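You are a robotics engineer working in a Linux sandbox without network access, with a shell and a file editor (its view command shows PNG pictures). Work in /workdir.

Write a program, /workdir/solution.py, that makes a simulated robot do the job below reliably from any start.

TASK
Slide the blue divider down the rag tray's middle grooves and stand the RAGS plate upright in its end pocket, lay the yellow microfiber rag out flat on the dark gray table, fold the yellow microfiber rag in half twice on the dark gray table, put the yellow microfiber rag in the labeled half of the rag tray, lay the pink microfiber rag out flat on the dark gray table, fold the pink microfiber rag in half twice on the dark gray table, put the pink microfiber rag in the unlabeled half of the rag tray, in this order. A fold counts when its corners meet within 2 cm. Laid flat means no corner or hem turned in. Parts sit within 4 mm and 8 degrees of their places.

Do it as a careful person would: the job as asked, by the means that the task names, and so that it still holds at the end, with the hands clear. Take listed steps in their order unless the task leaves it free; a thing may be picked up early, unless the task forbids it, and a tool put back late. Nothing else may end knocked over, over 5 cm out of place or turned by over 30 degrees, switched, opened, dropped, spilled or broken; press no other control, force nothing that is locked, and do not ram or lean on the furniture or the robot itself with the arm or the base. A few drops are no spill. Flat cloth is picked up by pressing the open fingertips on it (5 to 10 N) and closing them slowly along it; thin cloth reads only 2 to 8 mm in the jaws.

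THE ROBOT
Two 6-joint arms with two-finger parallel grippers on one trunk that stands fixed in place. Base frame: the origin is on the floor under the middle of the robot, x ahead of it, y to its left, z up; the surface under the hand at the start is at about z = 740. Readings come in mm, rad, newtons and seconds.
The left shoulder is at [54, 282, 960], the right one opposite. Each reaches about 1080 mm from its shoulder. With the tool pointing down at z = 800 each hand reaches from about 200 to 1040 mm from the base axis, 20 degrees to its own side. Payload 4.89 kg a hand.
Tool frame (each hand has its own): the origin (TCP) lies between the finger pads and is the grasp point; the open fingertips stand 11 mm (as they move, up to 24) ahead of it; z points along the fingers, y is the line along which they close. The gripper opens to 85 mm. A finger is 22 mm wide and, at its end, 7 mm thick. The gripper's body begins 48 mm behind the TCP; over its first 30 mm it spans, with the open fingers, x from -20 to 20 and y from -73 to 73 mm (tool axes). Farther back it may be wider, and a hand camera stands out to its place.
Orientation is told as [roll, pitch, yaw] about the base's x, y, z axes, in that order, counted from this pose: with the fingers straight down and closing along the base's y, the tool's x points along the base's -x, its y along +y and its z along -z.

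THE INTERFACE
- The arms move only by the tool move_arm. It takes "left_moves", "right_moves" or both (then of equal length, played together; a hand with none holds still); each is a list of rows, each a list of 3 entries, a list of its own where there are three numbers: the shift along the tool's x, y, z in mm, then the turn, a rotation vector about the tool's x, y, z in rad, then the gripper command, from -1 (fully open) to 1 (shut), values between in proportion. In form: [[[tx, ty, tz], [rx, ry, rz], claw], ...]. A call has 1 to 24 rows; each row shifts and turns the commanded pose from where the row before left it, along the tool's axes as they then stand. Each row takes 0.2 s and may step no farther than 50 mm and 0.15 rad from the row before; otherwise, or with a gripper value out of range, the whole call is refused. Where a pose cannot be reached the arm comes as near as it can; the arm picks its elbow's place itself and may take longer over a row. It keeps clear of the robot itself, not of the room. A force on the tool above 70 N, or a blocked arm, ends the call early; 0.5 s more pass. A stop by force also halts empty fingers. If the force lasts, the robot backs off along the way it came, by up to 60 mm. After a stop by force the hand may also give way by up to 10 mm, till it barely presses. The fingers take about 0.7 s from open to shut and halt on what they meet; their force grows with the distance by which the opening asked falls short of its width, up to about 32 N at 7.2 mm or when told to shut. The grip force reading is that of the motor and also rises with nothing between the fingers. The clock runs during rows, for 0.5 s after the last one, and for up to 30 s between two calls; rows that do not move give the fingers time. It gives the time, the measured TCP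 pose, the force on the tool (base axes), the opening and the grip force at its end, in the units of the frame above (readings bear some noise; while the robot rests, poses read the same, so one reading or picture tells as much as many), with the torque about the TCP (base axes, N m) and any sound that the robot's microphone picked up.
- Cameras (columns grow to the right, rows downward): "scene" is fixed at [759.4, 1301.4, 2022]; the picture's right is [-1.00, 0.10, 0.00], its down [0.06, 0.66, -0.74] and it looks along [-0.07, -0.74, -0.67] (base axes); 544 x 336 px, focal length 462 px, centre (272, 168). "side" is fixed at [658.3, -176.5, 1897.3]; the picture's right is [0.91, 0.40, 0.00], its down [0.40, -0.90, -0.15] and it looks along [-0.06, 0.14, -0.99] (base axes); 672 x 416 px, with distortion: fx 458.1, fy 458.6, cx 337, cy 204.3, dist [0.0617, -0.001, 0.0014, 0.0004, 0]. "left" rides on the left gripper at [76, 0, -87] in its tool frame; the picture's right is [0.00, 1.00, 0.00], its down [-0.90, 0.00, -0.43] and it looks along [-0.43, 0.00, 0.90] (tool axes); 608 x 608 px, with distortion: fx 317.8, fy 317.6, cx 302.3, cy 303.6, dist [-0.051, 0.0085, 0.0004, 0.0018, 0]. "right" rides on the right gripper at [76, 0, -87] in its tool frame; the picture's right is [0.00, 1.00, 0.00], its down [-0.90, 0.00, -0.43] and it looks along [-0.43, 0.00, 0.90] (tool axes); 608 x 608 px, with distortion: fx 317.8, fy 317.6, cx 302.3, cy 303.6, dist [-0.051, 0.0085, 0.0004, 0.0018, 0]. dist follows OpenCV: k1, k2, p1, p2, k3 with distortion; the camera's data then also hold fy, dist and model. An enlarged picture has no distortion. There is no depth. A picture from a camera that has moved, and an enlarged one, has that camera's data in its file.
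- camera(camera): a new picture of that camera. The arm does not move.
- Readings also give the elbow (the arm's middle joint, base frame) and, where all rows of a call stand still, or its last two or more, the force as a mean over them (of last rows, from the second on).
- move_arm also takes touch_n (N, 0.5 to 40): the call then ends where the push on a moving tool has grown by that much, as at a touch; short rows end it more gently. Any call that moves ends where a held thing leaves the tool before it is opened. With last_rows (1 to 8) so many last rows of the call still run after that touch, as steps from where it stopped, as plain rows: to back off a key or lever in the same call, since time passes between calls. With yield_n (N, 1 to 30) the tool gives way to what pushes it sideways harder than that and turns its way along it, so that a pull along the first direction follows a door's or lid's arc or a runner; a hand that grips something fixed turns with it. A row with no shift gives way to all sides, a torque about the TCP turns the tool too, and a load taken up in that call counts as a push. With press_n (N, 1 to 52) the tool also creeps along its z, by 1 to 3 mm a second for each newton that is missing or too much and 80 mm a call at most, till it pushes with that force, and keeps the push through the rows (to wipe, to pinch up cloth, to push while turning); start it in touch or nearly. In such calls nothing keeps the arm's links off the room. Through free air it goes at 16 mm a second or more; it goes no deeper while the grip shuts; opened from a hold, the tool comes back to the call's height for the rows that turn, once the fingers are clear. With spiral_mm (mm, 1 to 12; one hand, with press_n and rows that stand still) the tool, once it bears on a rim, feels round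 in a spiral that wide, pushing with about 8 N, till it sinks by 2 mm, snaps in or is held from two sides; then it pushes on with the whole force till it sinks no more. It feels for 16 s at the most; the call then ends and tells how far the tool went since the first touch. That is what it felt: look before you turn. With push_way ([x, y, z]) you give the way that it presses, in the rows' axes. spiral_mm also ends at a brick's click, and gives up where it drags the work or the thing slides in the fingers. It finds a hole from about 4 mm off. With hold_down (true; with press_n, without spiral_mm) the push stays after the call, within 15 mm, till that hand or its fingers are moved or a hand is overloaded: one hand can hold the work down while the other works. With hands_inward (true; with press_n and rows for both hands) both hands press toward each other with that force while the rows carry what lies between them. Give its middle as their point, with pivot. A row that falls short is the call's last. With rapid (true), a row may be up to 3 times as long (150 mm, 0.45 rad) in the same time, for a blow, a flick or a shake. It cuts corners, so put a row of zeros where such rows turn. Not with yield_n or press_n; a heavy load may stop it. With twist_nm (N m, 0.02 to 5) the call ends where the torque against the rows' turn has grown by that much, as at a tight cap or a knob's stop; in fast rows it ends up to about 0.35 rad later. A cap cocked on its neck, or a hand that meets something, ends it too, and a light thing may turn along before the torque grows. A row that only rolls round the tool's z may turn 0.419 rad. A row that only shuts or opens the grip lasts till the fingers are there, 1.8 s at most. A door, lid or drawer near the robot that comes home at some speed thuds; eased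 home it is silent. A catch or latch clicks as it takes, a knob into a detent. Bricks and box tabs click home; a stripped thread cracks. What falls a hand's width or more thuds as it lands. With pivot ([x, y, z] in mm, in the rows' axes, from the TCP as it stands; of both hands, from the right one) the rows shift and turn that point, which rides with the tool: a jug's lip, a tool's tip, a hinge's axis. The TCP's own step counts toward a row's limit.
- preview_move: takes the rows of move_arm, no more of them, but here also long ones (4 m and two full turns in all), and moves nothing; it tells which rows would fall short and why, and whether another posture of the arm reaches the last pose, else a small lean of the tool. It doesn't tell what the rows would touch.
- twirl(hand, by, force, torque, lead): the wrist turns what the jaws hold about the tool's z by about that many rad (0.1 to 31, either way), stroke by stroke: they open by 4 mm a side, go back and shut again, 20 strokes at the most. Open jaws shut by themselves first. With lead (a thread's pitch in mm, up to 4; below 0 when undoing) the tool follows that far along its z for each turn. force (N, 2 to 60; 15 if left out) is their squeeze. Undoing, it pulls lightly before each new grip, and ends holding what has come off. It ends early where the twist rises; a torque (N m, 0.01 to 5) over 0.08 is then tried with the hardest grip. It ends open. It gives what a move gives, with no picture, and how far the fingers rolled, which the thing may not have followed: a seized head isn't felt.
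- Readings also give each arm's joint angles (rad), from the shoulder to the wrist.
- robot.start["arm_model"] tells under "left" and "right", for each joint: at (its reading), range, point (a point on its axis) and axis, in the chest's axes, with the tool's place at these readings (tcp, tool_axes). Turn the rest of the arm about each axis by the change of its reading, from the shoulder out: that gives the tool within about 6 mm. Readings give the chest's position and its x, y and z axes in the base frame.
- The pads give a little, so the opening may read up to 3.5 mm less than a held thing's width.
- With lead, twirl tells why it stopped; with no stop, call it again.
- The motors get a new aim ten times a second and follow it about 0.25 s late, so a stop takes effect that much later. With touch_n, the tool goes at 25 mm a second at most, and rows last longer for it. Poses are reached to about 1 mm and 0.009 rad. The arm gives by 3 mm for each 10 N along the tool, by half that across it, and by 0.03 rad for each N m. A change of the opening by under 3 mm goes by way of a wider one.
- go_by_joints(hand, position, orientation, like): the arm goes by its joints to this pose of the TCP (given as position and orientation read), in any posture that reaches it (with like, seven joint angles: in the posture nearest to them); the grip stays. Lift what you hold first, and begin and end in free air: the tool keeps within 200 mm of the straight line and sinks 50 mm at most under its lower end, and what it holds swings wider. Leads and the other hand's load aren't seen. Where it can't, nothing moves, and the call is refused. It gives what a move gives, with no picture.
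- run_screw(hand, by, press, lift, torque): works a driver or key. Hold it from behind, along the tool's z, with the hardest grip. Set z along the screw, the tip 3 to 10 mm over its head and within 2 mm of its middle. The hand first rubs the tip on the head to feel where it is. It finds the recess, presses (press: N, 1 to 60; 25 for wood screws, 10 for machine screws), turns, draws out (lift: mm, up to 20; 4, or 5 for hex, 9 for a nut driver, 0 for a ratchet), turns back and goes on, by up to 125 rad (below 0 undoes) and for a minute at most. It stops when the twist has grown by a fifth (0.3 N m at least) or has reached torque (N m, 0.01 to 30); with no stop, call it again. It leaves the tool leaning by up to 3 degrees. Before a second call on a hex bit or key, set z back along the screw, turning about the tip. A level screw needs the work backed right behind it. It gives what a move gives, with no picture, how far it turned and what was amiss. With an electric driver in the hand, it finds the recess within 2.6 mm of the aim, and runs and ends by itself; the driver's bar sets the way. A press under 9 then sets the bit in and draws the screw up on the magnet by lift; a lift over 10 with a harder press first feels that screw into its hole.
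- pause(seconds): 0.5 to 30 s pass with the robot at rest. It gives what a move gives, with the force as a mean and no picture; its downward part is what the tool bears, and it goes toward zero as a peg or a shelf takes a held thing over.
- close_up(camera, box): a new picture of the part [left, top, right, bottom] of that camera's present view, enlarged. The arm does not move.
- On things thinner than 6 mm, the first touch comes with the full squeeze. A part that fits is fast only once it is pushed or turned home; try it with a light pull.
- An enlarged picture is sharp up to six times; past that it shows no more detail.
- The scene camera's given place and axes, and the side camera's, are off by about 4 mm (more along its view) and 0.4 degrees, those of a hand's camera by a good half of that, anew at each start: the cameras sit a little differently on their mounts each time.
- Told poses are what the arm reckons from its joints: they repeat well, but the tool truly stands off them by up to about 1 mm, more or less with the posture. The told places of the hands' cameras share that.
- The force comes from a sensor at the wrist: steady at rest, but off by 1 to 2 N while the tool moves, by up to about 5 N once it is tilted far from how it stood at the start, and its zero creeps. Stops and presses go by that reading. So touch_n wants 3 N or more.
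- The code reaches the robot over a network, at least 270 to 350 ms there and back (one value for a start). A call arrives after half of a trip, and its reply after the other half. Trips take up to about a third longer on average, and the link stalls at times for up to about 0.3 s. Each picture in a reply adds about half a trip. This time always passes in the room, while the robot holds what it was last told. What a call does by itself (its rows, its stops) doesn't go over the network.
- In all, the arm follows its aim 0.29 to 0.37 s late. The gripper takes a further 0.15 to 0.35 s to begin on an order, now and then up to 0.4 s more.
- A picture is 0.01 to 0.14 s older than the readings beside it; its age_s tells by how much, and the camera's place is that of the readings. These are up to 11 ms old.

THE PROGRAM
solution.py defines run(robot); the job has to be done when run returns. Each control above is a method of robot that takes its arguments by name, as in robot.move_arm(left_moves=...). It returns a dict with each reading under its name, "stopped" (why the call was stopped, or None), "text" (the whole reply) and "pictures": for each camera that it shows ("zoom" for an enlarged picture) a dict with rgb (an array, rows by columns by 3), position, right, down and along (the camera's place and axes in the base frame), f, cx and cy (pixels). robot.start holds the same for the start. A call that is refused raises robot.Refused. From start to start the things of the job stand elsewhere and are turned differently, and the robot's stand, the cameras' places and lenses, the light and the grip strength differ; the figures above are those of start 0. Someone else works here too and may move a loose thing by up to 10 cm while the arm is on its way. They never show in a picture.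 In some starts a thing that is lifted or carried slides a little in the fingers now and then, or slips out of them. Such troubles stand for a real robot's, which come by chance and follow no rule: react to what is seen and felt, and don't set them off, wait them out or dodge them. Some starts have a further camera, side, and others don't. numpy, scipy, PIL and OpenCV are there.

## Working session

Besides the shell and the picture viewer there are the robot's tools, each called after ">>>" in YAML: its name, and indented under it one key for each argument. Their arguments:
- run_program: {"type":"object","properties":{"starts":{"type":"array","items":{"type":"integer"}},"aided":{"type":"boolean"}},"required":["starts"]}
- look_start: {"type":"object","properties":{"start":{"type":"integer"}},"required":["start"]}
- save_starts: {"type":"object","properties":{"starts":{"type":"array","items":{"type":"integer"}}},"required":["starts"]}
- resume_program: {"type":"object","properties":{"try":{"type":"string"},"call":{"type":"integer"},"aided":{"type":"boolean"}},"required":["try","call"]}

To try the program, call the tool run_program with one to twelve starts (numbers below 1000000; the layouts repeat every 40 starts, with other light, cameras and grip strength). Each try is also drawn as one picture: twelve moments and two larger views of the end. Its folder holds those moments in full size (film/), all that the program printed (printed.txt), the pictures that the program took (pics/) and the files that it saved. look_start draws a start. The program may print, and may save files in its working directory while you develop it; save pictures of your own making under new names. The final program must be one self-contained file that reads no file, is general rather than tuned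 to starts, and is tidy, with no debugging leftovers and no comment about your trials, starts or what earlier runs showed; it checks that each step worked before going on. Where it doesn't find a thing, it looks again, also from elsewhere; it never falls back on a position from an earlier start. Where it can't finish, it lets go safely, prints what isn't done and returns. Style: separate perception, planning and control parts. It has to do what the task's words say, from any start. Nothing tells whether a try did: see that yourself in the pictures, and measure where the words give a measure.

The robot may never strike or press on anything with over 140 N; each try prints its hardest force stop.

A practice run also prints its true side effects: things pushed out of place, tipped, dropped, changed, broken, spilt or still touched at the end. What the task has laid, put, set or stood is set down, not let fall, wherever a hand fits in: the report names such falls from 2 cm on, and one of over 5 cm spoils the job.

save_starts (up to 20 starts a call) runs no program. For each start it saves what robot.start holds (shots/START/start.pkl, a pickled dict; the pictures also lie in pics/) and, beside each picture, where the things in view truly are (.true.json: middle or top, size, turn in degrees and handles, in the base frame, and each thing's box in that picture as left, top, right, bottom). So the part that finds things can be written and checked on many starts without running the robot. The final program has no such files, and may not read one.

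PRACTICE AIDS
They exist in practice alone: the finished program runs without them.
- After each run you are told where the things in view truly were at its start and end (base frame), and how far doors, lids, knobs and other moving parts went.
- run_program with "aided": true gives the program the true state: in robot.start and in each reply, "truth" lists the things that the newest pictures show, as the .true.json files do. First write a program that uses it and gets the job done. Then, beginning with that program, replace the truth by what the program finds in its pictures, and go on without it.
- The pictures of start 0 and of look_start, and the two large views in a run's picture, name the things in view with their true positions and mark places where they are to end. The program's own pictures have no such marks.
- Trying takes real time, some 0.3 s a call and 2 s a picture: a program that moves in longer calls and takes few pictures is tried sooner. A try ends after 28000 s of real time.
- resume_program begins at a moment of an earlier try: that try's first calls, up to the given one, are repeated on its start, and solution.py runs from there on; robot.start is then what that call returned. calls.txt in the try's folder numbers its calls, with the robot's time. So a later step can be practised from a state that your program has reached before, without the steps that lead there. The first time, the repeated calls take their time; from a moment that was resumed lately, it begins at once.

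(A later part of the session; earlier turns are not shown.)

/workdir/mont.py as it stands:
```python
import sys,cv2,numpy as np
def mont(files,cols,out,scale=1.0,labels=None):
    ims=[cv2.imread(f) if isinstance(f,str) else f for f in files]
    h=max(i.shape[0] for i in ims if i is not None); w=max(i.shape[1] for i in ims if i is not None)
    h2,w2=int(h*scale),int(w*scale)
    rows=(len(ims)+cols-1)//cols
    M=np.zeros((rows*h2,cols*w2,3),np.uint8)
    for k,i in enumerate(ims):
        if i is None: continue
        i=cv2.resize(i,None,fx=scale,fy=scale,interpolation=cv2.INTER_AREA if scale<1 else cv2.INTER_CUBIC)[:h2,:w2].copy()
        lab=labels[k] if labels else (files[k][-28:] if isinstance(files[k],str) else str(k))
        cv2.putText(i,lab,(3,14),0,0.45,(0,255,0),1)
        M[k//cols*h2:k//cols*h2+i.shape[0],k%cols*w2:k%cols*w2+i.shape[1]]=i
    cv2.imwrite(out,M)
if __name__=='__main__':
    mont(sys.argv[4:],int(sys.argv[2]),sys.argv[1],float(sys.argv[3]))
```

>>> run_program:
  starts: [0,2,5,9,10,11,40,42,45,49,50,51]
  aided: true

```text
start 0: the program ran to its end; ended at 214 s after 85 calls; force stops 0; side effects: none; picture: runs/011_start0/film.png
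truly, at the start (base frame, mm): rag tray middle [617.0, -273.0, 765.0], turned -9.0 degrees; tray divider middle [838.0, 7.0, 775.0], turned -99.0 degrees; label plate middle [794.0, 13.0, 775.0], turned -99.0 degrees; yellow microfiber rag middle [556.0, 321.0, 761.0], its own corners [[596.0, 382.0, 741.0], [510.0, 313.0, 748.0], [464.0, 215.0, 741.0], [642.0, 342.0, 744.0]], 31% lying open; dark gray table top [700.0, -5.0, 740.0], turned -90.0 degrees; labeled half of the rag tray top [602.0, -363.0, 743.0], turned -9.0 degrees; pink microfiber rag middle [807.0, 263.0, 764.0], its own corners [[825.0, 380.0, 741.0], [810.0, 277.0, 741.0], [911.0, 203.0, 761.0], [759.0, 257.0, 741.0]], 27% lying open; unlabeled half of the rag tray top [634.0, -174.0, 743.0], turned -9.0 degrees; divider holder middle [816.0, 10.0, 754.0], turned -99.0 degrees
truly, at the end (base frame, mm): rag tray middle [617.0, -273.0, 765.0], turned -9.0 degrees; tray divider middle [838.0, 7.0, 775.0], turned -99.0 degrees; label plate middle [794.0, 13.0, 775.0], turned -99.0 degrees; yellow microfiber rag middle [551.0, -359.0, 767.0], its own corners [[540.0, -288.0, 745.0], [522.0, -313.0, 745.0], [491.0, -310.0, 741.0], [502.0, -327.0, 756.0]], 27% lying open; dark gray table top [700.0, -5.0, 740.0], turned -90.0 degrees; labeled half of the rag tray top [602.0, -363.0, 743.0], turned -9.0 degrees; pink microfiber rag middle [872.0, 471.0, 761.0], its own corners [[923.0, 543.0, 742.0], [852.0, 468.0, 741.0], [959.0, 475.0, 741.0], [826.0, 458.0, 741.0]], 18% lying open; unlabeled half of the rag tray top [634.0, -174.0, 743.0], turned -9.0 degrees

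start 2: the program ran to its end; ended at 197 s after 81 calls; force stops 0; side effects: none; picture: runs/011_start2/film.png
truly, at the start (base frame, mm): rag tray middle [715.0, -385.0, 765.0], turned -33.0 degrees; tray divider middle [869.0, -21.0, 775.0], turned -83.0 degrees; label plate middle [825.0, -26.0, 775.0], turned -83.0 degrees; yellow microfiber rag middle [539.0, 327.0, 760.0], its own corners [[536.0, 416.0, 741.0], [493.0, 324.0, 741.0], [516.0, 176.0, 741.0], [589.0, 387.0, 742.0]], 30% lying open; dark gray table top [700.0, -5.0, 740.0], turned -90.0 degrees; labeled half of the rag tray top [665.0, -462.0, 743.0], turned -33.0 degrees; pink microfiber rag middle [835.0, 343.0, 762.0], its own corners [[784.0, 451.0, 741.0], [821.0, 342.0, 741.0], [956.0, 310.0, 745.0], [775.0, 317.0, 741.0]], 24% lying open; unlabeled half of the rag tray top [769.0, -300.0, 743.0], turned -33.0 degrees
truly, at the end (base frame, mm): rag tray middle [715.0, -385.0, 765.0], turned -33.0 degrees; tray divider middle [869.0, -21.0, 775.0], turned -83.0 degrees; label plate middle [825.0, -26.0, 775.0], turned -83.0 degrees; yellow microfiber rag middle [618.0, -421.0, 769.0], its own corners [[554.0, -495.0, 745.0], [572.0, -450.0, 747.0], [572.0, -298.0, 762.0], [547.0, -348.0, 754.0]], 29% lying open; dark gray table top [700.0, -5.0, 740.0], turned -90.0 degrees; labeled half of the rag tray top [665.0, -462.0, 743.0], turned -33.0 degrees; pink microfiber rag middle [872.0, 484.0, 762.0], its own corners [[880.0, 531.0, 741.0], [817.0, 450.0, 752.0], [953.0, 522.0, 741.0], [829.0, 463.0, 741.0]], 19% lying open; unlabeled half of the rag tray top [769.0, -300.0, 743.0], turned -33.0 degrees

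start 5: the program ran to its end; ended at 195 s after 81 calls; force stops 0; side effects: none; picture: runs/011_start5/film.png
truly, at the start (base frame, mm): rag tray middle [577.0, -434.0, 765.0], turned -10.0 degrees; tray divider middle [821.0, -219.0, 775.0], turned -91.0 degrees; label plate middle [777.0, -218.0, 775.0], turned -91.0 degrees; yellow microfiber rag middle [505.0, 171.0, 756.0], its own corners [[546.0, 241.0, 741.0], [463.0, 176.0, 763.0], [439.0, 50.0, 743.0], [585.0, 208.0, 742.0]], 29% lying open; dark gray table top [700.0, -155.0, 740.0], turned -90.0 degrees; labeled half of the rag tray top [562.0, -524.0, 743.0], turned -10.0 degrees; pink microfiber rag middle [788.0, 116.0, 763.0], its own corners [[846.0, 201.0, 741.0], [790.0, 142.0, 741.0], [868.0, 11.0, 754.0], [722.0, 134.0, 741.0]], 30% lying open; unlabeled half of the rag tray top [594.0, -335.0, 743.0], turned -10.0 degrees; divider holder middle [799.0, -219.0, 754.0], turned -91.0 degrees
truly, at the end (base frame, mm): rag tray middle [577.0, -434.0, 765.0], turned -10.0 degrees; tray divider middle [821.0, -219.0, 775.0], turned -91.0 degrees; label plate middle [777.0, -218.0, 775.0], turned -91.0 degrees; yellow microfiber rag middle [507.0, -492.0, 766.0], its own corners [[489.0, -598.0, 745.0], [479.0, -569.0, 759.0], [447.0, -347.0, 741.0], [402.0, -503.0, 749.0]], 35% lying open; dark gray table top [700.0, -155.0, 740.0], turned -90.0 degrees; labeled half of the rag tray top [562.0, -524.0, 743.0], turned -10.0 degrees; pink microfiber rag middle [877.0, 333.0, 761.0], its own corners [[919.0, 422.0, 759.0], [920.0, 317.0, 741.0], [928.0, 231.0, 742.0], [825.0, 343.0, 741.0]], 21% lying open; unlabeled half of the rag tray top [594.0, -335.0, 743.0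], turned -10.0 degrees

start 9: the program ran to its end; ended at 68 s after 26 calls; force stops 0; side effects: none; picture: runs/011_start9/film.png
truly, at the start (base frame, mm): rag tray middle [669.0, -468.0, 765.0], turned -10.0 degrees; tray divider middle [738.0, -119.0, 775.0], turned -75.0 degrees; label plate middle [695.0, -131.0, 775.0], turned -75.0 degrees; yellow microfiber rag middle [529.0, 298.0, 756.0], its own corners [[520.0, 374.0, 741.0], [487.0, 282.0, 741.0], [580.0, 147.0, 741.0], [563.0, 379.0, 742.0]], 33% lying open; dark gray table top [650.0, -55.0, 740.0], turned -90.0 degrees; labeled half of the rag tray top [654.0, -558.0, 743.0], turned -10.0 degrees; pink microfiber rag middle [746.0, 198.0, 762.0], its own corners [[785.0, 298.0, 741.0], [743.0, 197.0, 741.0], [828.0, 130.0, 741.0], [640.0, 183.0, 743.0]], 26% lying open; unlabeled half of the rag tray top [685.0, -369.0, 743.0], turned -10.0 degrees; divider holder middle [717.0, -125.0, 754.0], turned -75.0 degrees
truly, at the end (base frame, mm): rag tray middle [669.0, -468.0, 765.0], turned -10.0 degrees; tray divider middle [738.0, -120.0, 775.0], turned -75.0 degrees; label plate middle [695.0, -131.0, 775.0], turned -75.0 degrees; yellow microfiber rag middle [558.0, 34.0, 748.0], its own corners [[527.0, 27.0, 748.0], [703.0, 21.0, 765.0], [451.0, 8.0, 758.0], [418.0, 49.0, 758.0]], 43% lying open; dark gray table top [650.0, -55.0, 740.0], turned -90.0 degrees; labeled half of the rag tray top [654.0, -558.0, 743.0], turned -10.0 degrees; pink microfiber rag middle [827.0, 421.0, 764.0], its own corners [[907.0, 478.0, 741.0], [824.0, 401.0, 748.0], [894.0, 413.0, 741.0], [721.0, 403.0, 745.0]], 20% lying open; unlabeled half of the rag tray top [685.0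, -369.0, 743.0], turned -10.0 degrees; divider holder middle [717.0, -125.0, 754.0], turned -75.0 degrees

start 10: the program ran to its end; ended at 200 s after 85 calls; force stops 0; side effects: none; picture: runs/011_start10/film.png
truly, at the start (base frame, mm): rag tray middle [723.0, -376.0, 765.0], turned 5.0 degrees; tray divider middle [957.0, -251.0, 775.0], turned -114.0 degrees; label plate middle [917.0, -233.0, 775.0], turned -114.0 degrees; yellow microfiber rag middle [704.0, 215.0, 760.0], its own corners [[717.0, 301.0, 741.0], [674.0, 205.0, 741.0], [678.0, 98.0, 754.0], [763.0, 289.0, 741.0]], 29% lying open; dark gray table top [850.0, -105.0, 740.0], turned -90.0 degrees; labeled half of the rag tray top [731.0, -467.0, 743.0], turned 5.0 degrees; pink microfiber rag middle [927.0, 273.0, 761.0], its own corners [[877.0, 375.0, 741.0], [915.0, 268.0, 741.0], [1039.0, 235.0, 741.0], [862.0, 240.0, 741.0]], 25% lying open; unlabeled half of the rag tray top [714.0, -276.0, 743.0], turned 5.0 degrees; divider holder middle [937.0, -242.0, 754.0], turned -114.0 degrees
truly, at the end (base frame, mm): rag tray middle [723.0, -376.0, 765.0], turned 5.0 degrees; tray divider middle [957.0, -251.0, 775.0], turned -114.0 degrees; label plate middle [917.0, -233.0, 775.0], turned -114.0 degrees; yellow microfiber rag middle [721.0, -442.0, 754.0], its own corners [[782.0, -394.0, 745.0], [785.0, -372.0, 759.0], [744.0, -380.0, 745.0], [751.0, -387.0, 745.0]], 24% lying open; dark gray table top [850.0, -105.0, 740.0], turned -90.0 degrees; labeled half of the rag tray top [731.0, -467.0, 743.0], turned 5.0 degrees; pink microfiber rag middle [1028.0, 376.0, 762.0], its own corners [[1040.0, 389.0, 741.0], [997.0, 346.0, 747.0], [1119.0,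 415.0, 741.0], [977.0, 357.0, 741.0]], 19% lying open; unlabeled half of the rag tray top [714.0, -276.0, 743.0], turned 5.0 degrees; divider holder middle [937.0, -242.0, 754.0], turned -114.0 degrees

start 11: the program ran to its end; ended at 207 s after 85 calls; force stops 0; side effects: none; picture: runs/011_start11/film.png
truly, at the start (base frame, mm): rag tray middle [617.0, -420.0, 765.0], turned 71.0 degrees; tray divider middle [739.0, -38.0, 775.0], turned -89.0 degrees; label plate middle [695.0, -38.0, 775.0], turned -89.0 degrees; yellow microfiber rag middle [460.0, 293.0, 761.0], its own corners [[497.0, 359.0, 741.0], [416.0, 307.0, 741.0], [405.0, 154.0, 741.0], [534.0, 340.0, 741.0]], 29% lying open; dark gray table top [650.0, -55.0, 740.0], turned -90.0 degrees; labeled half of the rag tray top [703.0, -449.0, 743.0], turned 71.0 degrees; pink microfiber rag middle [716.0, 227.0, 764.0], its own corners [[681.0, 354.0, 741.0], [710.0, 241.0, 741.0], [831.0, 200.0, 741.0], [670.0, 201.0, 741.0]], 24% lying open; unlabeled half of the rag tray top [522.0, -387.0, 743.0], turned 71.0 degrees
truly, at the end (base frame, mm): rag tray middle [617.0, -420.0, 765.0], turned 71.0 degrees; tray divider middle [739.0, -38.0, 775.0], turned -89.0 degrees; label plate middle [695.0, -38.0, 775.0], turned -89.0 degrees; yellow microfiber rag middle [706.0, -441.0, 753.0], its own corners [[617.0, -486.0, 749.0], [643.0, -449.0, 760.0], [634.0, -511.0, 747.0], [612.0, -465.0, 755.0]], 26% lying open; dark gray table top [650.0, -55.0, 740.0], turned -90.0 degrees; labeled half of the rag tray top [703.0, -449.0, 743.0], turned 71.0 degrees; pink microfiber rag middle [823.0, 421.0, 761.0], its own corners [[839.0, 469.0, 741.0], [800.0, 406.0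, 741.0], [896.0, 474.0, 741.0], [772.0, 393.0, 741.0]], 19% lying open; unlabeled half of the rag tray top [522.0, -387.0, 743.0], turned 71.0 degrees

start 40: the program ran to its end; ended at 199 s after 85 calls; force stops 0; side effects: none; picture: runs/011_start40/film.png
truly, at the start (base frame, mm): rag tray middle [617.0, -273.0, 765.0], turned -9.0 degrees; tray divider middle [838.0, 7.0, 775.0], turned -99.0 degrees; label plate middle [794.0, 13.0, 775.0], turned -99.0 degrees; yellow microfiber rag middle [556.0, 321.0, 761.0], its own corners [[596.0, 382.0, 741.0], [510.0, 313.0, 748.0], [464.0, 215.0, 741.0], [642.0, 342.0, 744.0]], 31% lying open; dark gray table top [700.0, -5.0, 740.0], turned -90.0 degrees; labeled half of the rag tray top [602.0, -363.0, 743.0], turned -9.0 degrees; pink microfiber rag middle [807.0, 263.0, 764.0], its own corners [[825.0, 380.0, 741.0], [810.0, 277.0, 741.0], [911.0, 203.0, 761.0], [759.0, 257.0, 741.0]], 27% lying open; unlabeled half of the rag tray top [634.0, -174.0, 743.0], turned -9.0 degrees
truly, at the end (base frame, mm): rag tray middle [617.0, -273.0, 765.0], turned -9.0 degrees; tray divider middle [838.0, 7.0, 775.0], turned -99.0 degrees; label plate middle [794.0, 13.0, 775.0], turned -99.0 degrees; yellow microfiber rag middle [587.0, -363.0, 752.0], its own corners [[543.0, -294.0, 745.0], [528.0, -278.0, 745.0], [518.0, -296.0, 745.0], [535.0, -315.0, 748.0]], 25% lying open; dark gray table top [700.0, -5.0, 740.0], turned -90.0 degrees; labeled half of the rag tray top [602.0, -363.0, 743.0], turned -9.0 degrees; pink microfiber rag middle [870.0, 472.0, 761.0], its own corners [[929.0, 542.0, 741.0], [848.0, 461.0, 741.0], [955.0, 451.0, 741.0], [806.0, 450.0, 741.0]], 18%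 lying open; unlabeled half of the rag tray top [634.0, -174.0, 743.0], turned -9.0 degrees

start 42: the program ran to its end; ended at 113 s after 46 calls; force stops 0; side effects: none; picture: runs/011_start42/film.png
truly, at the start (base frame, mm): rag tray middle [715.0, -385.0, 765.0], turned -33.0 degrees; tray divider middle [869.0, -21.0, 775.0], turned -83.0 degrees; label plate middle [825.0, -26.0, 775.0], turned -83.0 degrees; yellow microfiber rag middle [539.0, 327.0, 760.0], its own corners [[536.0, 416.0, 741.0], [493.0, 324.0, 741.0], [516.0, 176.0, 741.0], [589.0, 387.0, 742.0]], 30% lying open; dark gray table top [700.0, -5.0, 740.0], turned -90.0 degrees; labeled half of the rag tray top [665.0, -462.0, 743.0], turned -33.0 degrees; pink microfiber rag middle [835.0, 343.0, 762.0], its own corners [[784.0, 451.0, 741.0], [821.0, 342.0, 741.0], [956.0, 310.0, 745.0], [775.0, 317.0, 741.0]], 24% lying open; unlabeled half of the rag tray top [769.0, -300.0, 743.0], turned -33.0 degrees
truly, at the end (base frame, mm): rag tray middle [715.0, -385.0, 765.0], turned -33.0 degrees; tray divider middle [869.0, -21.0, 775.0], turned -83.0 degrees; label plate middle [825.0, -26.0, 775.0], turned -83.0 degrees; yellow microfiber rag middle [571.0, 155.0, 748.0], its own corners [[503.0, 303.0, 741.0], [608.0, 160.0, 741.0], [489.0, 198.0, 743.0], [758.0, 170.0, 749.0]], 50% lying open; dark gray table top [700.0, -5.0, 740.0], turned -90.0 degrees; labeled half of the rag tray top [665.0, -462.0, 743.0], turned -33.0 degrees; pink microfiber rag middle [870.0, 472.0, 763.0], its own corners [[872.0, 533.0, 741.0], [796.0, 463.0, 768.0], [966.0, 514.0, 741.0], [822.0, 426.0, 743.0]], 19% lying open; unlabeled half of the rag tray top [769.0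, -300.0, 743.0], turned -33.0 degrees; divider holder middle [847.0, -24.0, 754.0], turned -83.0 degrees

start 45: the program ran to its end; ended at 209 s after 85 calls; force stops 0; side effects: none; picture: runs/011_start45/film.png
truly, at the start (base frame, mm): rag tray middle [577.0, -434.0, 765.0], turned -10.0 degrees; tray divider middle [821.0, -219.0, 775.0], turned -91.0 degrees; label plate middle [777.0, -218.0, 775.0], turned -91.0 degrees; yellow microfiber rag middle [505.0, 171.0, 756.0], its own corners [[546.0, 241.0, 741.0], [463.0, 176.0, 763.0], [439.0, 50.0, 743.0], [585.0, 208.0, 742.0]], 29% lying open; dark gray table top [700.0, -155.0, 740.0], turned -90.0 degrees; labeled half of the rag tray top [562.0, -524.0, 743.0], turned -10.0 degrees; pink microfiber rag middle [788.0, 116.0, 763.0], its own corners [[846.0, 201.0, 741.0], [790.0, 142.0, 741.0], [868.0, 11.0, 754.0], [722.0, 134.0, 741.0]], 30% lying open; unlabeled half of the rag tray top [594.0, -335.0, 743.0], turned -10.0 degrees; divider holder middle [799.0, -219.0, 754.0], turned -91.0 degrees
truly, at the end (base frame, mm): rag tray middle [577.0, -434.0, 765.0], turned -10.0 degrees; tray divider middle [821.0, -219.0, 775.0], turned -91.0 degrees; label plate middle [777.0, -218.0, 775.0], turned -91.0 degrees; yellow microfiber rag middle [557.0, -529.0, 755.0], its own corners [[569.0, -451.0, 745.0], [478.0, -519.0, 745.0], [500.0, -432.0, 745.0], [524.0, -441.0, 751.0]], 27% lying open; dark gray table top [700.0, -155.0, 740.0], turned -90.0 degrees; labeled half of the rag tray top [562.0, -524.0, 743.0], turned -10.0 degrees; pink microfiber rag middle [881.0, 328.0, 761.0], its own corners [[941.0, 412.0, 748.0], [919.0, 322.0, 741.0], [944.0, 252.0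, 741.0], [829.0, 331.0, 741.0]], 21% lying open; unlabeled half of the rag tray top [594.0, -335.0, 743.0], turned -10.0 degrees

start 49: the program ran to its end; ended at 200 s after 86 calls; force stops 0; side effects: none; picture: runs/011_start49/film.png
truly, at the start (base frame, mm): rag tray middle [669.0, -468.0, 765.0], turned -10.0 degrees; tray divider middle [738.0, -119.0, 775.0], turned -75.0 degrees; label plate middle [695.0, -131.0, 775.0], turned -75.0 degrees; yellow microfiber rag middle [529.0, 298.0, 756.0], its own corners [[520.0, 374.0, 741.0], [487.0, 282.0, 741.0], [580.0, 147.0, 741.0], [563.0, 379.0, 742.0]], 33% lying open; dark gray table top [650.0, -55.0, 740.0], turned -90.0 degrees; labeled half of the rag tray top [654.0, -558.0, 743.0], turned -10.0 degrees; pink microfiber rag middle [746.0, 198.0, 762.0], its own corners [[785.0, 298.0, 741.0], [743.0, 197.0, 741.0], [828.0, 130.0, 741.0], [640.0, 183.0, 743.0]], 26% lying open; unlabeled half of the rag tray top [685.0, -369.0, 743.0], turned -10.0 degrees; divider holder middle [717.0, -125.0, 754.0], turned -75.0 degrees
truly, at the end (base frame, mm): rag tray middle [669.0, -468.0, 765.0], turned -10.0 degrees; tray divider middle [738.0, -119.0, 775.0], turned -75.0 degrees; label plate middle [695.0, -131.0, 775.0], turned -75.0 degrees; yellow microfiber rag middle [654.0, -555.0, 755.0], its own corners [[596.0, -487.0, 751.0], [595.0, -495.0, 746.0], [599.0, -474.0, 745.0], [616.0, -498.0, 748.0]], 24% lying open; dark gray table top [650.0, -55.0, 740.0], turned -90.0 degrees; labeled half of the rag tray top [654.0, -558.0, 743.0], turned -10.0 degrees; pink microfiber rag middle [824.0, 424.0, 765.0], its own corners [[877.0, 486.0, 741.0], [817.0,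 421.0, 741.0], [915.0, 402.0, 741.0], [774.0, 445.0, 741.0]], 19% lying open; unlabeled half of the rag tray top [685.0, -369.0, 743.0], turned -10.0 degrees

start 50: the program ran to its end; ended at 77 s after 30 calls; force stops 0; side effects: none; picture: runs/011_start50/film.png
truly, at the start (base frame, mm): rag tray middle [723.0, -376.0, 765.0], turned 5.0 degrees; tray divider middle [957.0, -250.0, 775.0], turned -114.0 degrees; label plate middle [917.0, -232.0, 775.0], turned -114.0 degrees; yellow microfiber rag middle [704.0, 216.0, 760.0], its own corners [[717.0, 302.0, 741.0], [674.0, 205.0, 741.0], [678.0, 98.0, 754.0], [763.0, 290.0, 741.0]], 29% lying open; dark gray table top [850.0, -105.0, 740.0], turned -90.0 degrees; labeled half of the rag tray top [731.0, -467.0, 743.0], turned 5.0 degrees; pink microfiber rag middle [927.0, 274.0, 761.0], its own corners [[877.0, 375.0, 741.0], [915.0, 268.0, 741.0], [1039.0, 235.0, 741.0], [862.0, 240.0, 741.0]], 25% lying open; unlabeled half of the rag tray top [715.0, -276.0, 743.0], turned 5.0 degrees
truly, at the end (base frame, mm): rag tray middle [723.0, -376.0, 765.0], turned 5.0 degrees; tray divider middle [957.0, -250.0, 775.0], turned -114.0 degrees; label plate middle [917.0, -232.0, 775.0], turned -114.0 degrees; yellow microfiber rag middle [839.0, 33.0, 744.0], its own corners [[883.0, 206.0, 741.0], [687.0, 71.0, 745.0], [858.0, -165.0, 743.0], [781.0, 22.0, 745.0]], 57% lying open; dark gray table top [850.0, -105.0, 740.0], turned -90.0 degrees; labeled half of the rag tray top [731.0, -467.0, 743.0], turned 5.0 degrees; pink microfiber rag middle [1030.0, 380.0, 764.0], its own corners [[1028.0, 393.0, 741.0], [1013.0, 365.0, 761.0], [1126.0, 414.0, 741.0], [984.0, 350.0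, 741.0]], 18% lying open; unlabeled half of the rag tray top [715.0, -276.0, 743.0], turned 5.0 degrees; divider holder middle [937.0, -241.0, 754.0], turned -114.0 degrees

start 51: the program ran to its end; ended at 79 s after 30 calls; force stops 0; side effects: none; picture: runs/011_start51/film.png
truly, at the start (base frame, mm): rag tray middle [617.0, -420.0, 765.0], turned 71.0 degrees; tray divider middle [739.0, -38.0, 775.0], turned -89.0 degrees; label plate middle [695.0, -38.0, 775.0], turned -89.0 degrees; yellow microfiber rag middle [460.0, 293.0, 761.0], its own corners [[497.0, 359.0, 741.0], [416.0, 307.0, 741.0], [405.0, 154.0, 741.0], [534.0, 340.0, 741.0]], 29% lying open; dark gray table top [650.0, -55.0, 740.0], turned -90.0 degrees; labeled half of the rag tray top [703.0, -449.0, 743.0], turned 71.0 degrees; pink microfiber rag middle [716.0, 227.0, 764.0], its own corners [[681.0, 354.0, 741.0], [710.0, 241.0, 741.0], [831.0, 200.0, 741.0], [670.0, 201.0, 741.0]], 24% lying open; unlabeled half of the rag tray top [522.0, -387.0, 743.0], turned 71.0 degrees; divider holder middle [717.0, -38.0, 754.0], turned -89.0 degrees
truly, at the end (base frame, mm): rag tray middle [617.0, -420.0, 765.0], turned 71.0 degrees; tray divider middle [739.0, -38.0, 775.0], turned -89.0 degrees; label plate middle [695.0, -38.0, 775.0], turned -89.0 degrees; yellow microfiber rag middle [543.0, 121.0, 751.0], its own corners [[496.0, 230.0, 741.0], [680.0, 99.0, 765.0], [435.0, 37.0, 749.0], [505.0, 181.0, 741.0]], 45% lying open; dark gray table top [650.0, -55.0, 740.0], turned -90.0 degrees; labeled half of the rag tray top [703.0, -449.0, 743.0], turned 71.0 degrees; pink microfiber rag middle [829.0, 430.0, 760.0], its own corners [[856.0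, 499.0, 741.0], [824.0, 445.0, 741.0], [907.0, 467.0, 741.0], [780.0, 392.0, 741.0]], 19% lying open; unlabeled half of the rag tray top [522.0, -387.0, 743.0], turned 71.0 degrees; divider holder middle [717.0, -38.0, 754.0], turned -89.0 degrees
```

```bash
cd /workdir; for s in 0 2 5 9 10 11 40 42 45 49 50 51; do echo "== $s"; grep -E "TOP|TROUBLE|span|miss|fold2 |frame" runs/011_start$s/log.txt | cut -c1-170; done
```

```text
== 0
TOP 0 01_a 0.31 803 [[596,382,741],[510,313,748],[464,215,741],[642,342,744]] sides [61, 110, 108, 218] max 218
span 187.08026537951775 {'left': np.True_, 'right': np.True_}
TOP 0 02_p 0.82 764 [[554,394,749],[463,118,743],[712,55,764],[753,256,741]] sides [242, 290, 257, 206] max 374
span 256.11429461813043 {'left': np.True_, 'right': np.True_}
TOP 0 03_q 0.98 758 [[745,415,749],[721,147,756],[457,129,754],[465,409,757]] sides [280, 269, 264, 280] max 405
miss [ 6.9 19.4  1.8  8.1]
TOP 0 04_p 0.98 754 [[726,436,747],[719,164,754],[448,140,752],[437,423,741]] sides [289, 272, 272, 283] max 406
span 232.71411464890696 {'left': np.True_, 'right': np.True_}
TOP 0 05_q 0.99 757 [[450,424,742],[448,136,741],[733,148,755],[726,408,757]] sides [276, 288, 285, 260] max 395
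miss [ 6.4 15.1  9.6  4.5]
TOP 0 06_flat 0.98 752 [[480,459,742],[462,169,741],[754,166,750],[762,440,752]] sides [282, 290, 292, 274] max 404
miss [ 4.3 10.3  0.1  4.6]
TOP 0 07_hang 0.11 911 [[437,260,765],[451,-30,779],[454,-25,781],[453,256,771]] sides [17, 290, 6, 281] max 290
TOP 0 08_fold1 0.48 768 [[444,258,752],[455,-32,743],[454,-29,741],[443,259,741]] sides [11, 290, 3, 288] max 291
frame [300.2 135.3 294.7 150.3] [4.6 4.5 1.7 6.3]
fold2 1 (True, False) 28.44824367653746
fold2 -1 (True, True) 42.2264035544556
TOP 0 09_hang 0.11 913 [[466,151,788],[466,142,770],[465,102,741],[474,49,743]] sides [111, 20, 49, 53] max 111
TOP 0 10_fold2 0.28 773 [[473,150,741],[450,153,741],[419,106,743],[460,59,745]] sides [92, 23, 56, 62] max 94
frame [159.9 162.1 143.3 172.4] [10.8  2.3  2.  18.9]
TOP 0 11_carry 0.13 953 [[445,120,816],[440,127,811],[405,108,741],[472,52,741]] sides [104, 9, 80, 87] max 107
TOP 0 12_tray 0.27 805 [[540,-288,745],[522,-313,745],[491,-310,741],[502,-327,756]] sides [55, 30, 31, 25] max 55
== 2
TOP 2 01_a 0.3 802 [[536,416,741],[493,324,741],[516,176,741],[589,387,742]] sides [60, 101, 149, 223] max 240
span 207.50538015655496 {'left': np.True_, 'right': np.True_}
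TOP 2 02_p 0.67 773 [[573,192,744],[491,-57,773],[646,-182,741],[749,-17,741]] sides [273, 263, 201, 194] max 381
span 173.31410164669953 {'left': np.True_, 'right': np.True_}
TOP 2 03_q 0.82 769 [[729,128,764],[717,-114,741],[441,-66,741],[453,139,752]] sides [276, 243, 280, 205] max 365
miss [0.6 3.9 5.1 3.4]
TOP 2 04_p 0.83 769 [[739,137,748],[717,-114,741],[441,-66,741],[453,139,752]] sides [286, 252, 280, 205] max 365
span 180.95967885789935 {'left': np.True_, 'right': np.True_}
TOP 2 05_q 0.9 767 [[436,144,741],[454,-144,741],[683,-26,747],[714,141,741]] sides [278, 288, 257, 169] max 385
miss [20.4 30.  21.7  6.3]
TOP 2 06_flat 0.92 766 [[439,142,741],[451,-147,741],[699,-37,745],[723,148,741]] sides [284, 289, 271, 186] max 401
miss [25.6  9.9 10.8  5.3]
TOP 2 07_hang 0.1 916 [[458,140,765],[471,-149,779],[488,-55,815],[457,133,767]] sides [7, 289, 102, 196] max 289
TOP 2 08_fold1 0.49 764 [[442,140,742],[447,-147,741],[504,-41,741],[442,132,741]] sides [8, 287, 120, 183] max 287
frame [285.7 144.  289.4 148.6] [2.6 4.4 1.1 7.2]
fold2 1 (True, True) 34.224490116667226
TOP 2 09_hang 0.11 913 [[456,-64,779],[458,-57,762],[414,10,741],[425,-7,746]] sides [72, 18, 82, 20] max 93
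TOP 2 10_fold2 0.3 779 [[462,-82,741],[474,-40,741],[390,13,740],[419,-14,751]] sides [81, 43, 99, 41] max 119
frame [222.4 107.8 154.8 248. ] [ 0.4  4.7  7.8 82.2]
TOP 2 11_carry 0.12 948 [[454,-56,818],[444,-69,811],[405,57,742],[410,20,741]] sides [116, 17, 148, 37] max 148
TOP 2 12_tray 0.29 809 [[554,-495,745],[572,-450,747],[572,-298,762],[547,-348,754]] sides [147, 48, 152, 56] max 198
== 5
TOP 5 01_a 0.29 792 [[546,241,741],[463,176,763],[439,50,743],[585,208,742]] sides [51, 107, 129, 215] max 218
span 227.233911233659 {'left': np.False_, 'right': np.True_}
TOP 5 02_p 0.83 767 [[475,205,742],[512,-87,741],[767,-65,756],[762,166,745]] sides [289, 294, 256, 231] max 397
span 231.97134879687854 {'left': np.True_, 'right': np.True_}
TOP 5 03_q 0.95 762 [[712,207,762],[713,-41,756],[450,-44,753],[474,239,750]] sides [240, 248, 263, 284] max 368
miss [ 6.9 21.  19.3  8. ]
TOP 5 04_p 0.98 755 [[755,228,751],[733,-59,755],[447,-46,752],[471,245,745]] sides [284, 287, 286, 292] max 412
span 245.2594443048304 {'left': np.True_, 'right': np.True_}
TOP 5 05_q 0.99 752 [[456,245,741],[452,-49,741],[739,-57,749],[731,215,751]] sides [276, 294, 287, 272] max 413
miss [ 3.2  3.  20.3  1.9]
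TOP 5 06_flat 1.0 749 [[458,246,741],[453,-47,741],[741,-57,746],[749,230,749]] sides [291, 293, 288, 287] max 414
miss [3.1 2.2 4.3 2.6]
TOP 5 07_hang 0.08 908 [[453,153,780],[451,-139,776],[453,-147,774],[483,130,778]] sides [37, 292, 8, 278] max 300
TOP 5 08_fold1 0.46 759 [[459,152,741],[457,-139,744],[458,-145,744],[468,138,741]] sides [16, 291, 6, 283] max 297
frame [301.9 130.5 290.9 131.7] [ 4.8  2.5  0.9 11.4]
fold2 1 (True, True) 34.95379981534876
TOP 5 09_hang 0.08 911 [[446,-62,765],[441,-70,784],[470,-42,741],[457,-28,746]] sides [40, 21, 58, 19] max 58
TOP 5 10_fold2 0.29 772 [[440,-69,741],[463,-81,745],[399,-14,741],[405,-10,744]] sides [68, 26, 92, 7] max 92
frame [168.7 196.2 139.6 156.9] [47.2 15.3  4.7  7.9]
TOP 5 11_carry 0.11 952 [[410,-65,837],[433,-43,795],[386,30,724],[384,33,724]] sides [151, 52, 112, 3] max 151
TOP 5 12_tray 0.35 803 [[489,-598,745],[479,-569,759],[447,-347,741],[402,-503,749]] sides [128, 33, 225, 162] max 254
== 9
TOP 9 01_a 0.33 797 [[520,374,741],[487,282,741],[580,147,741],[563,379,742]] sides [43, 97, 163, 232] max 234
span 224.7540853932297 {'left': np.False_, 'right': np.True_}
TOP 9 02_p 0.88 770 [[509,296,742],[428,50,765],[641,-88,764],[736,150,741]] sides [269, 260, 253, 257] max 406
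span 312.3967488533093 {'left': np.True_, 'right': np.True_}
TOP 9 03_q 0.43 772 [[527,27,748],[703,21,765],[451,8,758],[418,49,758]] sides [111, 176, 252, 52] max 286
miss [26.8  7.5 39.3 50.1]
TROUBLE no clear way for the arms
== 10
TOP 10 01_a 0.29 803 [[717,301,741],[674,205,741],[678,98,754],[763,289,741]] sides [47, 105, 107, 209] max 209
span 219.4491942554276 {'left': np.False_, 'right': np.True_}
TOP 10 02_p 0.76 777 [[650,158,748],[635,-50,743],[871,-134,762],[922,70,741]] sides [285, 208, 251, 211] max 366
span 214.48289561131932 {'left': np.True_, 'right': np.True_}
TOP 10 03_q 0.83 755 [[883,171,747],[889,-43,747],[597,-36,741],[602,159,750]] sides [281, 214, 292, 195] max 353
miss [0.7 7.9 1.6 9.2]
TOP 10 04_p 0.85 752 [[904,151,748],[903,-49,743],[610,-45,741],[614,155,749]] sides [290, 200, 293, 200] max 353
span 188.11175046752203 {'left': np.True_, 'right': np.True_}
TOP 10 05_q 0.92 763 [[588,173,741],[595,-118,747],[854,-24,755],[843,138,752]] sides [257, 291, 275, 162] max 356
miss [22.7  5.9 29.7  4.3]
TOP 10 06_flat 0.93 765 [[588,173,741],[594,-119,746],[851,-18,750],[856,150,759]] sides [269, 292, 276, 168] max 375
miss [23.3  4.6 18.5  4.8]
TOP 10 07_hang 0.12 909 [[616,152,763],[602,-134,762],[640,-44,807],[645,126,784]] sides [44, 286, 107, 171] max 286
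TOP 10 08_fold1 0.49 762 [[592,153,741],[592,-133,747],[623,-46,741],[619,126,741]] sides [38, 286, 92, 172] max 286
frame [290.  149.1 295.9 149.1] [1.6 5.9 1.1 4.8]
fold2 1 (True, False) 29.962321473511793
fold2 -1 (True, True) 32.53513802054832
TOP 10 09_hang 0.11 913 [[607,78,772],[575,65,768],[633,-1,741],[609,12,756]] sides [67, 34, 91, 31] max 91
TOP 10 10_fold2 0.28 778 [[611,81,745],[599,66,764],[594,-16,741],[625,27,741]] sides [55, 27, 85, 53] max 98
frame [175.1 173.5 149.9 140.6] [30.5  5.3  1.4  7.5]
TOP 10 11_carry 0.09 954 [[611,63,799],[572,52,814],[601,3,772],[598,29,773]] sides [44, 43, 70, 26] max 70
TOP 10 12_tray 0.24 789 [[782,-394,745],[785,-372,759],[744,-380,745],[751,-387,745]] sides [31, 26, 44, 9] max 44
== 11
TOP 11 01_a 0.29 803 [[497,359,741],[416,307,741],[405,154,741],[534,340,741]] sides [41, 96, 153, 226] max 226
span 211.02287059511121 {'left': np.False_, 'right': np.True_}
TOP 11 02_p 0.8 764 [[471,453,741],[394,167,744],[647,123,741],[645,375,741]] sides [190, 296, 256, 252] max 374
span 227.93477525463592 {'left': np.True_, 'right': np.True_}
TOP 11 03_q 0.97 759 [[676,401,759],[687,133,753],[406,105,752],[409,376,759]] sides [268, 268, 282, 271] max 400
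miss [ 1.7  6.6  8.7 19.3]
TOP 11 04_p 0.99 756 [[682,407,749],[694,125,751],[406,105,751],[393,388,756]] sides [289, 282, 288, 283] max 409
span 227.49762524869058 {'left': np.True_, 'right': np.True_}
TOP 11 05_q 0.98 756 [[392,406,741],[407,116,741],[690,125,750],[667,398,756]] sides [275, 290, 283, 274] max 409
miss [ 6.5  1.2 21.4  5. ]
TOP 11 06_flat 1.0 751 [[393,408,741],[407,115,741],[693,126,749],[689,416,741]] sides [296, 293, 286, 290] max 412
miss [4.6 1.1 4.9 3.5]
TOP 11 07_hang 0.08 909 [[396,143,761],[403,-145,776],[410,-134,746],[400,156,765]] sides [14, 288, 32, 290] max 301
TOP 11 08_fold1 0.53 755 [[392,144,751],[406,-145,741],[378,-134,741],[397,157,753]] sides [14, 289, 30, 291] max 302
frame [310.  158.9 295.3 142.4] [15.9  1.7  3.   3.1]
fold2 1 (True, True) 36.934776853936825
TOP 11 09_hang 0.08 918 [[394,-68,778],[412,-41,782],[392,-76,790],[390,-61,759]] sides [20, 32, 41, 34] max 41
TOP 11 10_fold2 0.27 778 [[404,-71,743],[447,-38,746],[417,-78,741],[384,-62,745]] sides [22, 54, 50, 36] max 67
frame [159.3 165.  149.9 155. ] [16.2 12.3  3.4  5.2]
TOP 11 11_carry 0.07 970 [[398,-71,836],[392,-31,822],[407,-86,852],[389,-61,815]] sides [24, 42, 64, 48] max 64
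TOP 11 12_tray 0.26 780 [[617,-486,749],[643,-449,760],[634,-511,747],[612,-465,755]] sides [22, 46, 63, 51] max 63
== 40
TOP 40 01_a 0.31 803 [[596,382,741],[510,313,748],[464,215,741],[642,342,744]] sides [61, 110, 108, 218] max 218
span 186.8169838042599 {'left': np.True_, 'right': np.True_}
TOP 40 02_p 0.74 773 [[523,417,749],[503,215,743],[764,157,773],[784,344,741]] sides [271, 203, 269, 190] max 355
span 209.4227160251945 {'left': np.True_, 'right': np.True_}
TOP 40 03_q 0.82 762 [[733,400,752],[742,168,741],[456,232,741],[457,403,745]] sides [276, 232, 293, 171] max 369
miss [ 0.8  4.7  6.9 10.4]
TOP 40 04_p 0.83 761 [[711,421,750],[717,183,741],[435,253,741],[431,426,745]] sides [280, 238, 290, 173] max 375
span 179.61099135408378 {'left': np.True_, 'right': np.True_}
TOP 40 05_q 0.89 768 [[447,406,741],[448,115,741],[677,234,745],[716,391,753]] sides [269, 291, 258, 161] max 384
miss [25.3 18.7 23.3  8.5]
TOP 40 06_flat 0.91 768 [[449,409,741],[448,116,741],[681,234,746],[735,406,749]] sides [286, 293, 261, 180] max 408
miss [25.5 23.3  7.6  7.5]
TOP 40 07_hang 0.13 914 [[466,253,767],[451,-35,777],[514,-11,797],[474,246,768]] sides [10, 288, 70, 261] max 288
TOP 40 08_fold1 0.48 763 [[448,258,748],[453,-32,741],[503,4,741],[450,244,748]] sides [14, 290, 61, 245] max 290
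frame [303.3 148.  292.3 151.1] [13.7  4.2  1.8  9.6]
fold2 1 (True, False) 28.73730154293392
fold2 -1 (True, True) 41.74581174108269
TOP 40 09_hang 0.09 919 [[450,153,782],[437,171,786],[457,145,764],[451,143,773]] sides [13, 22, 39, 11] max 39
TOP 40 10_fold2 0.28 768 [[469,162,741],[459,176,741],[439,159,741],[463,134,751]] sides [30, 17, 26, 36] max 43
frame [161.  138.7 152.7 169. ] [ 7.6  0.6  6.6 18.9]
TOP 40 11_carry 0.08 954 [[438,156,820],[425,167,821],[440,151,799],[439,143,820]] sides [13, 17, 31, 22] max 31
TOP 40 12_tray 0.25 775 [[543,-294,745],[528,-278,745],[518,-296,745],[535,-315,748]] sides [22, 21, 20, 25] max 37
== 42
TOP 42 01_a 0.3 802 [[536,416,741],[493,324,741],[516,176,741],[589,387,742]] sides [60, 101, 149, 223] max 240
span 194.91460721844487 {'left': np.True_, 'right': np.True_}
TOP 42 02_p 0.79 767 [[518,215,744],[500,-69,741],[789,-38,741],[741,146,767]] sides [234, 284, 290, 191] max 370
span 237.43433542085378 {'left': np.True_, 'right': np.True_}
TOP 42 03_q 0.9 764 [[718,170,755],[739,-97,762],[473,-130,747],[482,151,764]] sides [236, 267, 268, 281] max 387
miss [ 2.6  7.3  4.3 17.2]
TOP 42 04_p 0.91 757 [[718,171,754],[755,-100,757],[473,-130,746],[468,161,755]] sides [250, 273, 283, 291] max 388
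span 274.3681442983007 {'left': np.True_, 'right': np.True_}
TOP 42 05_q 0.5 776 [[503,303,741],[608,160,741],[489,198,743],[758,170,749]] sides [287, 177, 124, 270] max 287
miss [22.7 17.5  0.6 25.6]
TROUBLE no clear way for the arms
== 45
TOP 45 01_a 0.29 792 [[546,241,741],[463,176,763],[439,50,743],[585,208,742]] sides [51, 107, 129, 215] max 218
span 198.6884279835665 {'left': np.True_, 'right': np.True_}
TOP 45 02_p 0.7 772 [[495,230,741],[476,-53,741],[709,-54,754],[689,187,755]] sides [199, 283, 233, 241] max 355
span 222.020464053282 {'left': np.True_, 'right': np.True_}
TOP 45 03_q 0.97 767 [[765,230,741],[714,-34,753],[446,-34,741],[491,246,767]] sides [275, 269, 268, 284] max 414
miss [ 4.8 17.9  2.3  7.9]
TOP 45 04_p 0.67 793 [[688,266,741],[665,6,754],[422,95,741],[435,215,741]] sides [258, 261, 259, 120] max 316
span 201.29388427054906 {'left': np.True_, 'right': np.True_}
TOP 45 05_q 0.72 788 [[472,214,741],[513,-61,741],[646,-18,742],[670,181,764]] sides [202, 278, 139, 201] max 290
miss [ 5.9  7.3 30.3 10.6]
TOP 45 06_flat 0.75 774 [[477,230,741],[516,-61,741],[642,-12,744],[683,206,759]] sides [208, 293, 135, 222] max 315
miss [ 2.7  4.4 43.4  2.1]
TOP 45 07_hang 0.14 918 [[451,147,813],[463,-144,811],[489,-117,741],[469,144,765]] sides [51, 291, 79, 262] max 291
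TOP 45 08_fold1 0.58 756 [[482,147,748],[493,-147,741],[443,-122,741],[439,156,742]] sides [44, 294, 55, 278] max 307
frame [272.8 164.9 317.7 181.9] [ 0.7 16.9  4.1 19.9]
fold2 1 (True, False) 28.02831199873978
fold2 -1 (True, True) 45.74997541777918
TOP 45 09_hang 0.11 919 [[480,39,798],[442,-27,769],[450,73,771],[455,87,784]] sides [55, 81, 100, 19] max 115
TOP 45 10_fold2 0.3 774 [[516,43,741],[451,-18,741],[454,76,741],[469,84,752]] sides [63, 89, 94, 20] max 104
frame [193.  167.8 181.  114.7] [13.3 18.8  1.6  1.5]
TOP 45 11_carry 0.12 972 [[450,33,861],[421,-22,827],[431,48,819],[455,56,826]] sides [42, 70, 71, 26] max 85
TOP 45 12_tray 0.27 786 [[569,-451,745],[478,-519,745],[500,-432,745],[524,-441,751]] sides [46, 113, 89, 26] max 113
== 49
TOP 49 01_a 0.33 797 [[520,374,741],[487,282,741],[580,147,741],[563,379,742]] sides [43, 97, 163, 232] max 234
span 199.22313162159855 {'left': np.True_, 'right': np.True_}
TOP 49 02_p 0.63 765 [[457,199,742],[428,122,763],[698,79,756],[717,262,752]] sides [267, 84, 273, 184] max 321
span 198.90486434768178 {'left': np.True_, 'right': np.True_}
TOP 49 03_q 0.54 774 [[483,249,741],[666,56,757],[395,72,745],[361,51,753]] sides [232, 266, 271, 40] max 305
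miss [ 22.3 144.2  24.4   3.1]
TOP 49 04_p 0.54 769 [[487,249,741],[674,77,741],[398,73,744],[363,52,745]] sides [232, 254, 276, 40] max 312
span 174.64269406811457 {'left': np.True_, 'right': np.True_}
TOP 49 05_q 0.89 766 [[680,281,758],[398,321,741],[415,33,741],[609,75,744]] sides [218, 285, 288, 198] max 363
miss [23.1 57.8 12.9  3.5]
TOP 49 06_flat 0.94 761 [[689,300,751],[397,324,741],[390,36,741],[610,78,743]] sides [235, 293, 288, 223] max 398
miss [ 7.8 55.9  2.   3.8]
TOP 49 07_hang 0.11 911 [[420,150,783],[409,147,778],[405,-133,766],[426,-119,778]] sides [269, 12, 280, 27] max 283
TOP 49 08_fold1 0.49 770 [[425,161,741],[409,155,741],[395,-132,741],[410,-117,741]] sides [278, 17, 287, 21] max 294
frame [297.9 153.2 291.5 137.1] [9.4 4.3 2.2 8.9]
fold2 1 (True, False) 32.47604773540601
fold2 -1 (True, True) 42.5878564537818
TOP 49 09_hang 0.1 917 [[394,57,765],[401,71,778],[390,66,778],[409,50,790]] sides [29, 20, 12, 27] max 29
TOP 49 10_fold2 0.28 763 [[388,55,753],[412,74,753],[404,64,744],[414,48,745]] sides [28, 30, 15, 18] max 30
frame [159.5 147.2 148.8 164.1] [ 1.3  6.1  3.2 19.7]
TOP 49 11_carry 0.09 960 [[386,49,807],[400,46,801],[361,55,829],[396,48,831]] sides [26, 15, 48, 35] max 48
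TOP 49 12_tray 0.24 784 [[596,-487,751],[595,-495,746],[599,-474,745],[616,-498,748]] sides [23, 9, 21, 29] max 29
== 50
TOP 50 01_a 0.29 803 [[717,302,741],[674,205,741],[678,98,754],[763,290,741]] sides [47, 106, 107, 210] max 210
span 311.4169272900542 {'left': np.False_, 'right': np.True_}
TOP 50 02_p 0.37 783 [[636,227,741],[726,210,741],[713,96,783],[905,240,748]] sides [269, 91, 122, 242] max 269
span 310.3173203919394 {'left': np.True_, 'right': np.True_}
TOP 50 03_q 0.55 772 [[880,198,741],[687,70,745],[872,-144,741],[781,23,742]] sides [201, 231, 282, 190] max 342
miss [ 31.  156.7   6.5   6.4]
TROUBLE no clear way for the arms
== 51
TOP 51 01_a 0.29 803 [[497,359,741],[416,307,741],[405,154,741],[534,340,741]] sides [41, 96, 153, 226] max 226
span 212.54586197386968 {'left': np.False_, 'right': np.True_}
TOP 51 02_p 0.89 763 [[490,443,742],[395,166,745],[666,70,741],[693,345,741]] sides [225, 292, 287, 276] max 412
span 311.9002621127142 {'left': np.True_, 'right': np.True_}
TOP 51 03_q 0.45 790 [[496,229,741],[680,100,765],[435,37,748],[505,181,741]] sides [48, 225, 253, 160] max 253
miss [29.4  7.5 14.7  4.1]
TROUBLE no clear way for the arms
```

```bash
cd /workdir && F=""; for s in 0 5 11 40 49; do for k in 06_flat 08_fold1 09_hang 10_fold2 11_carry 12_tray; do F="$F runs/011_start$s/$k.jpg"; done; done; python3 -c "
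import cv2,sys
from mont import mont
fs='''$F'''.split()
ims=[cv2.resize(cv2.imread(f),(330,330)) for f in fs]
mont(ims,6,'v/a.png',1.0,[f[9:] for f in fs])"
```

```text
(no output)
```

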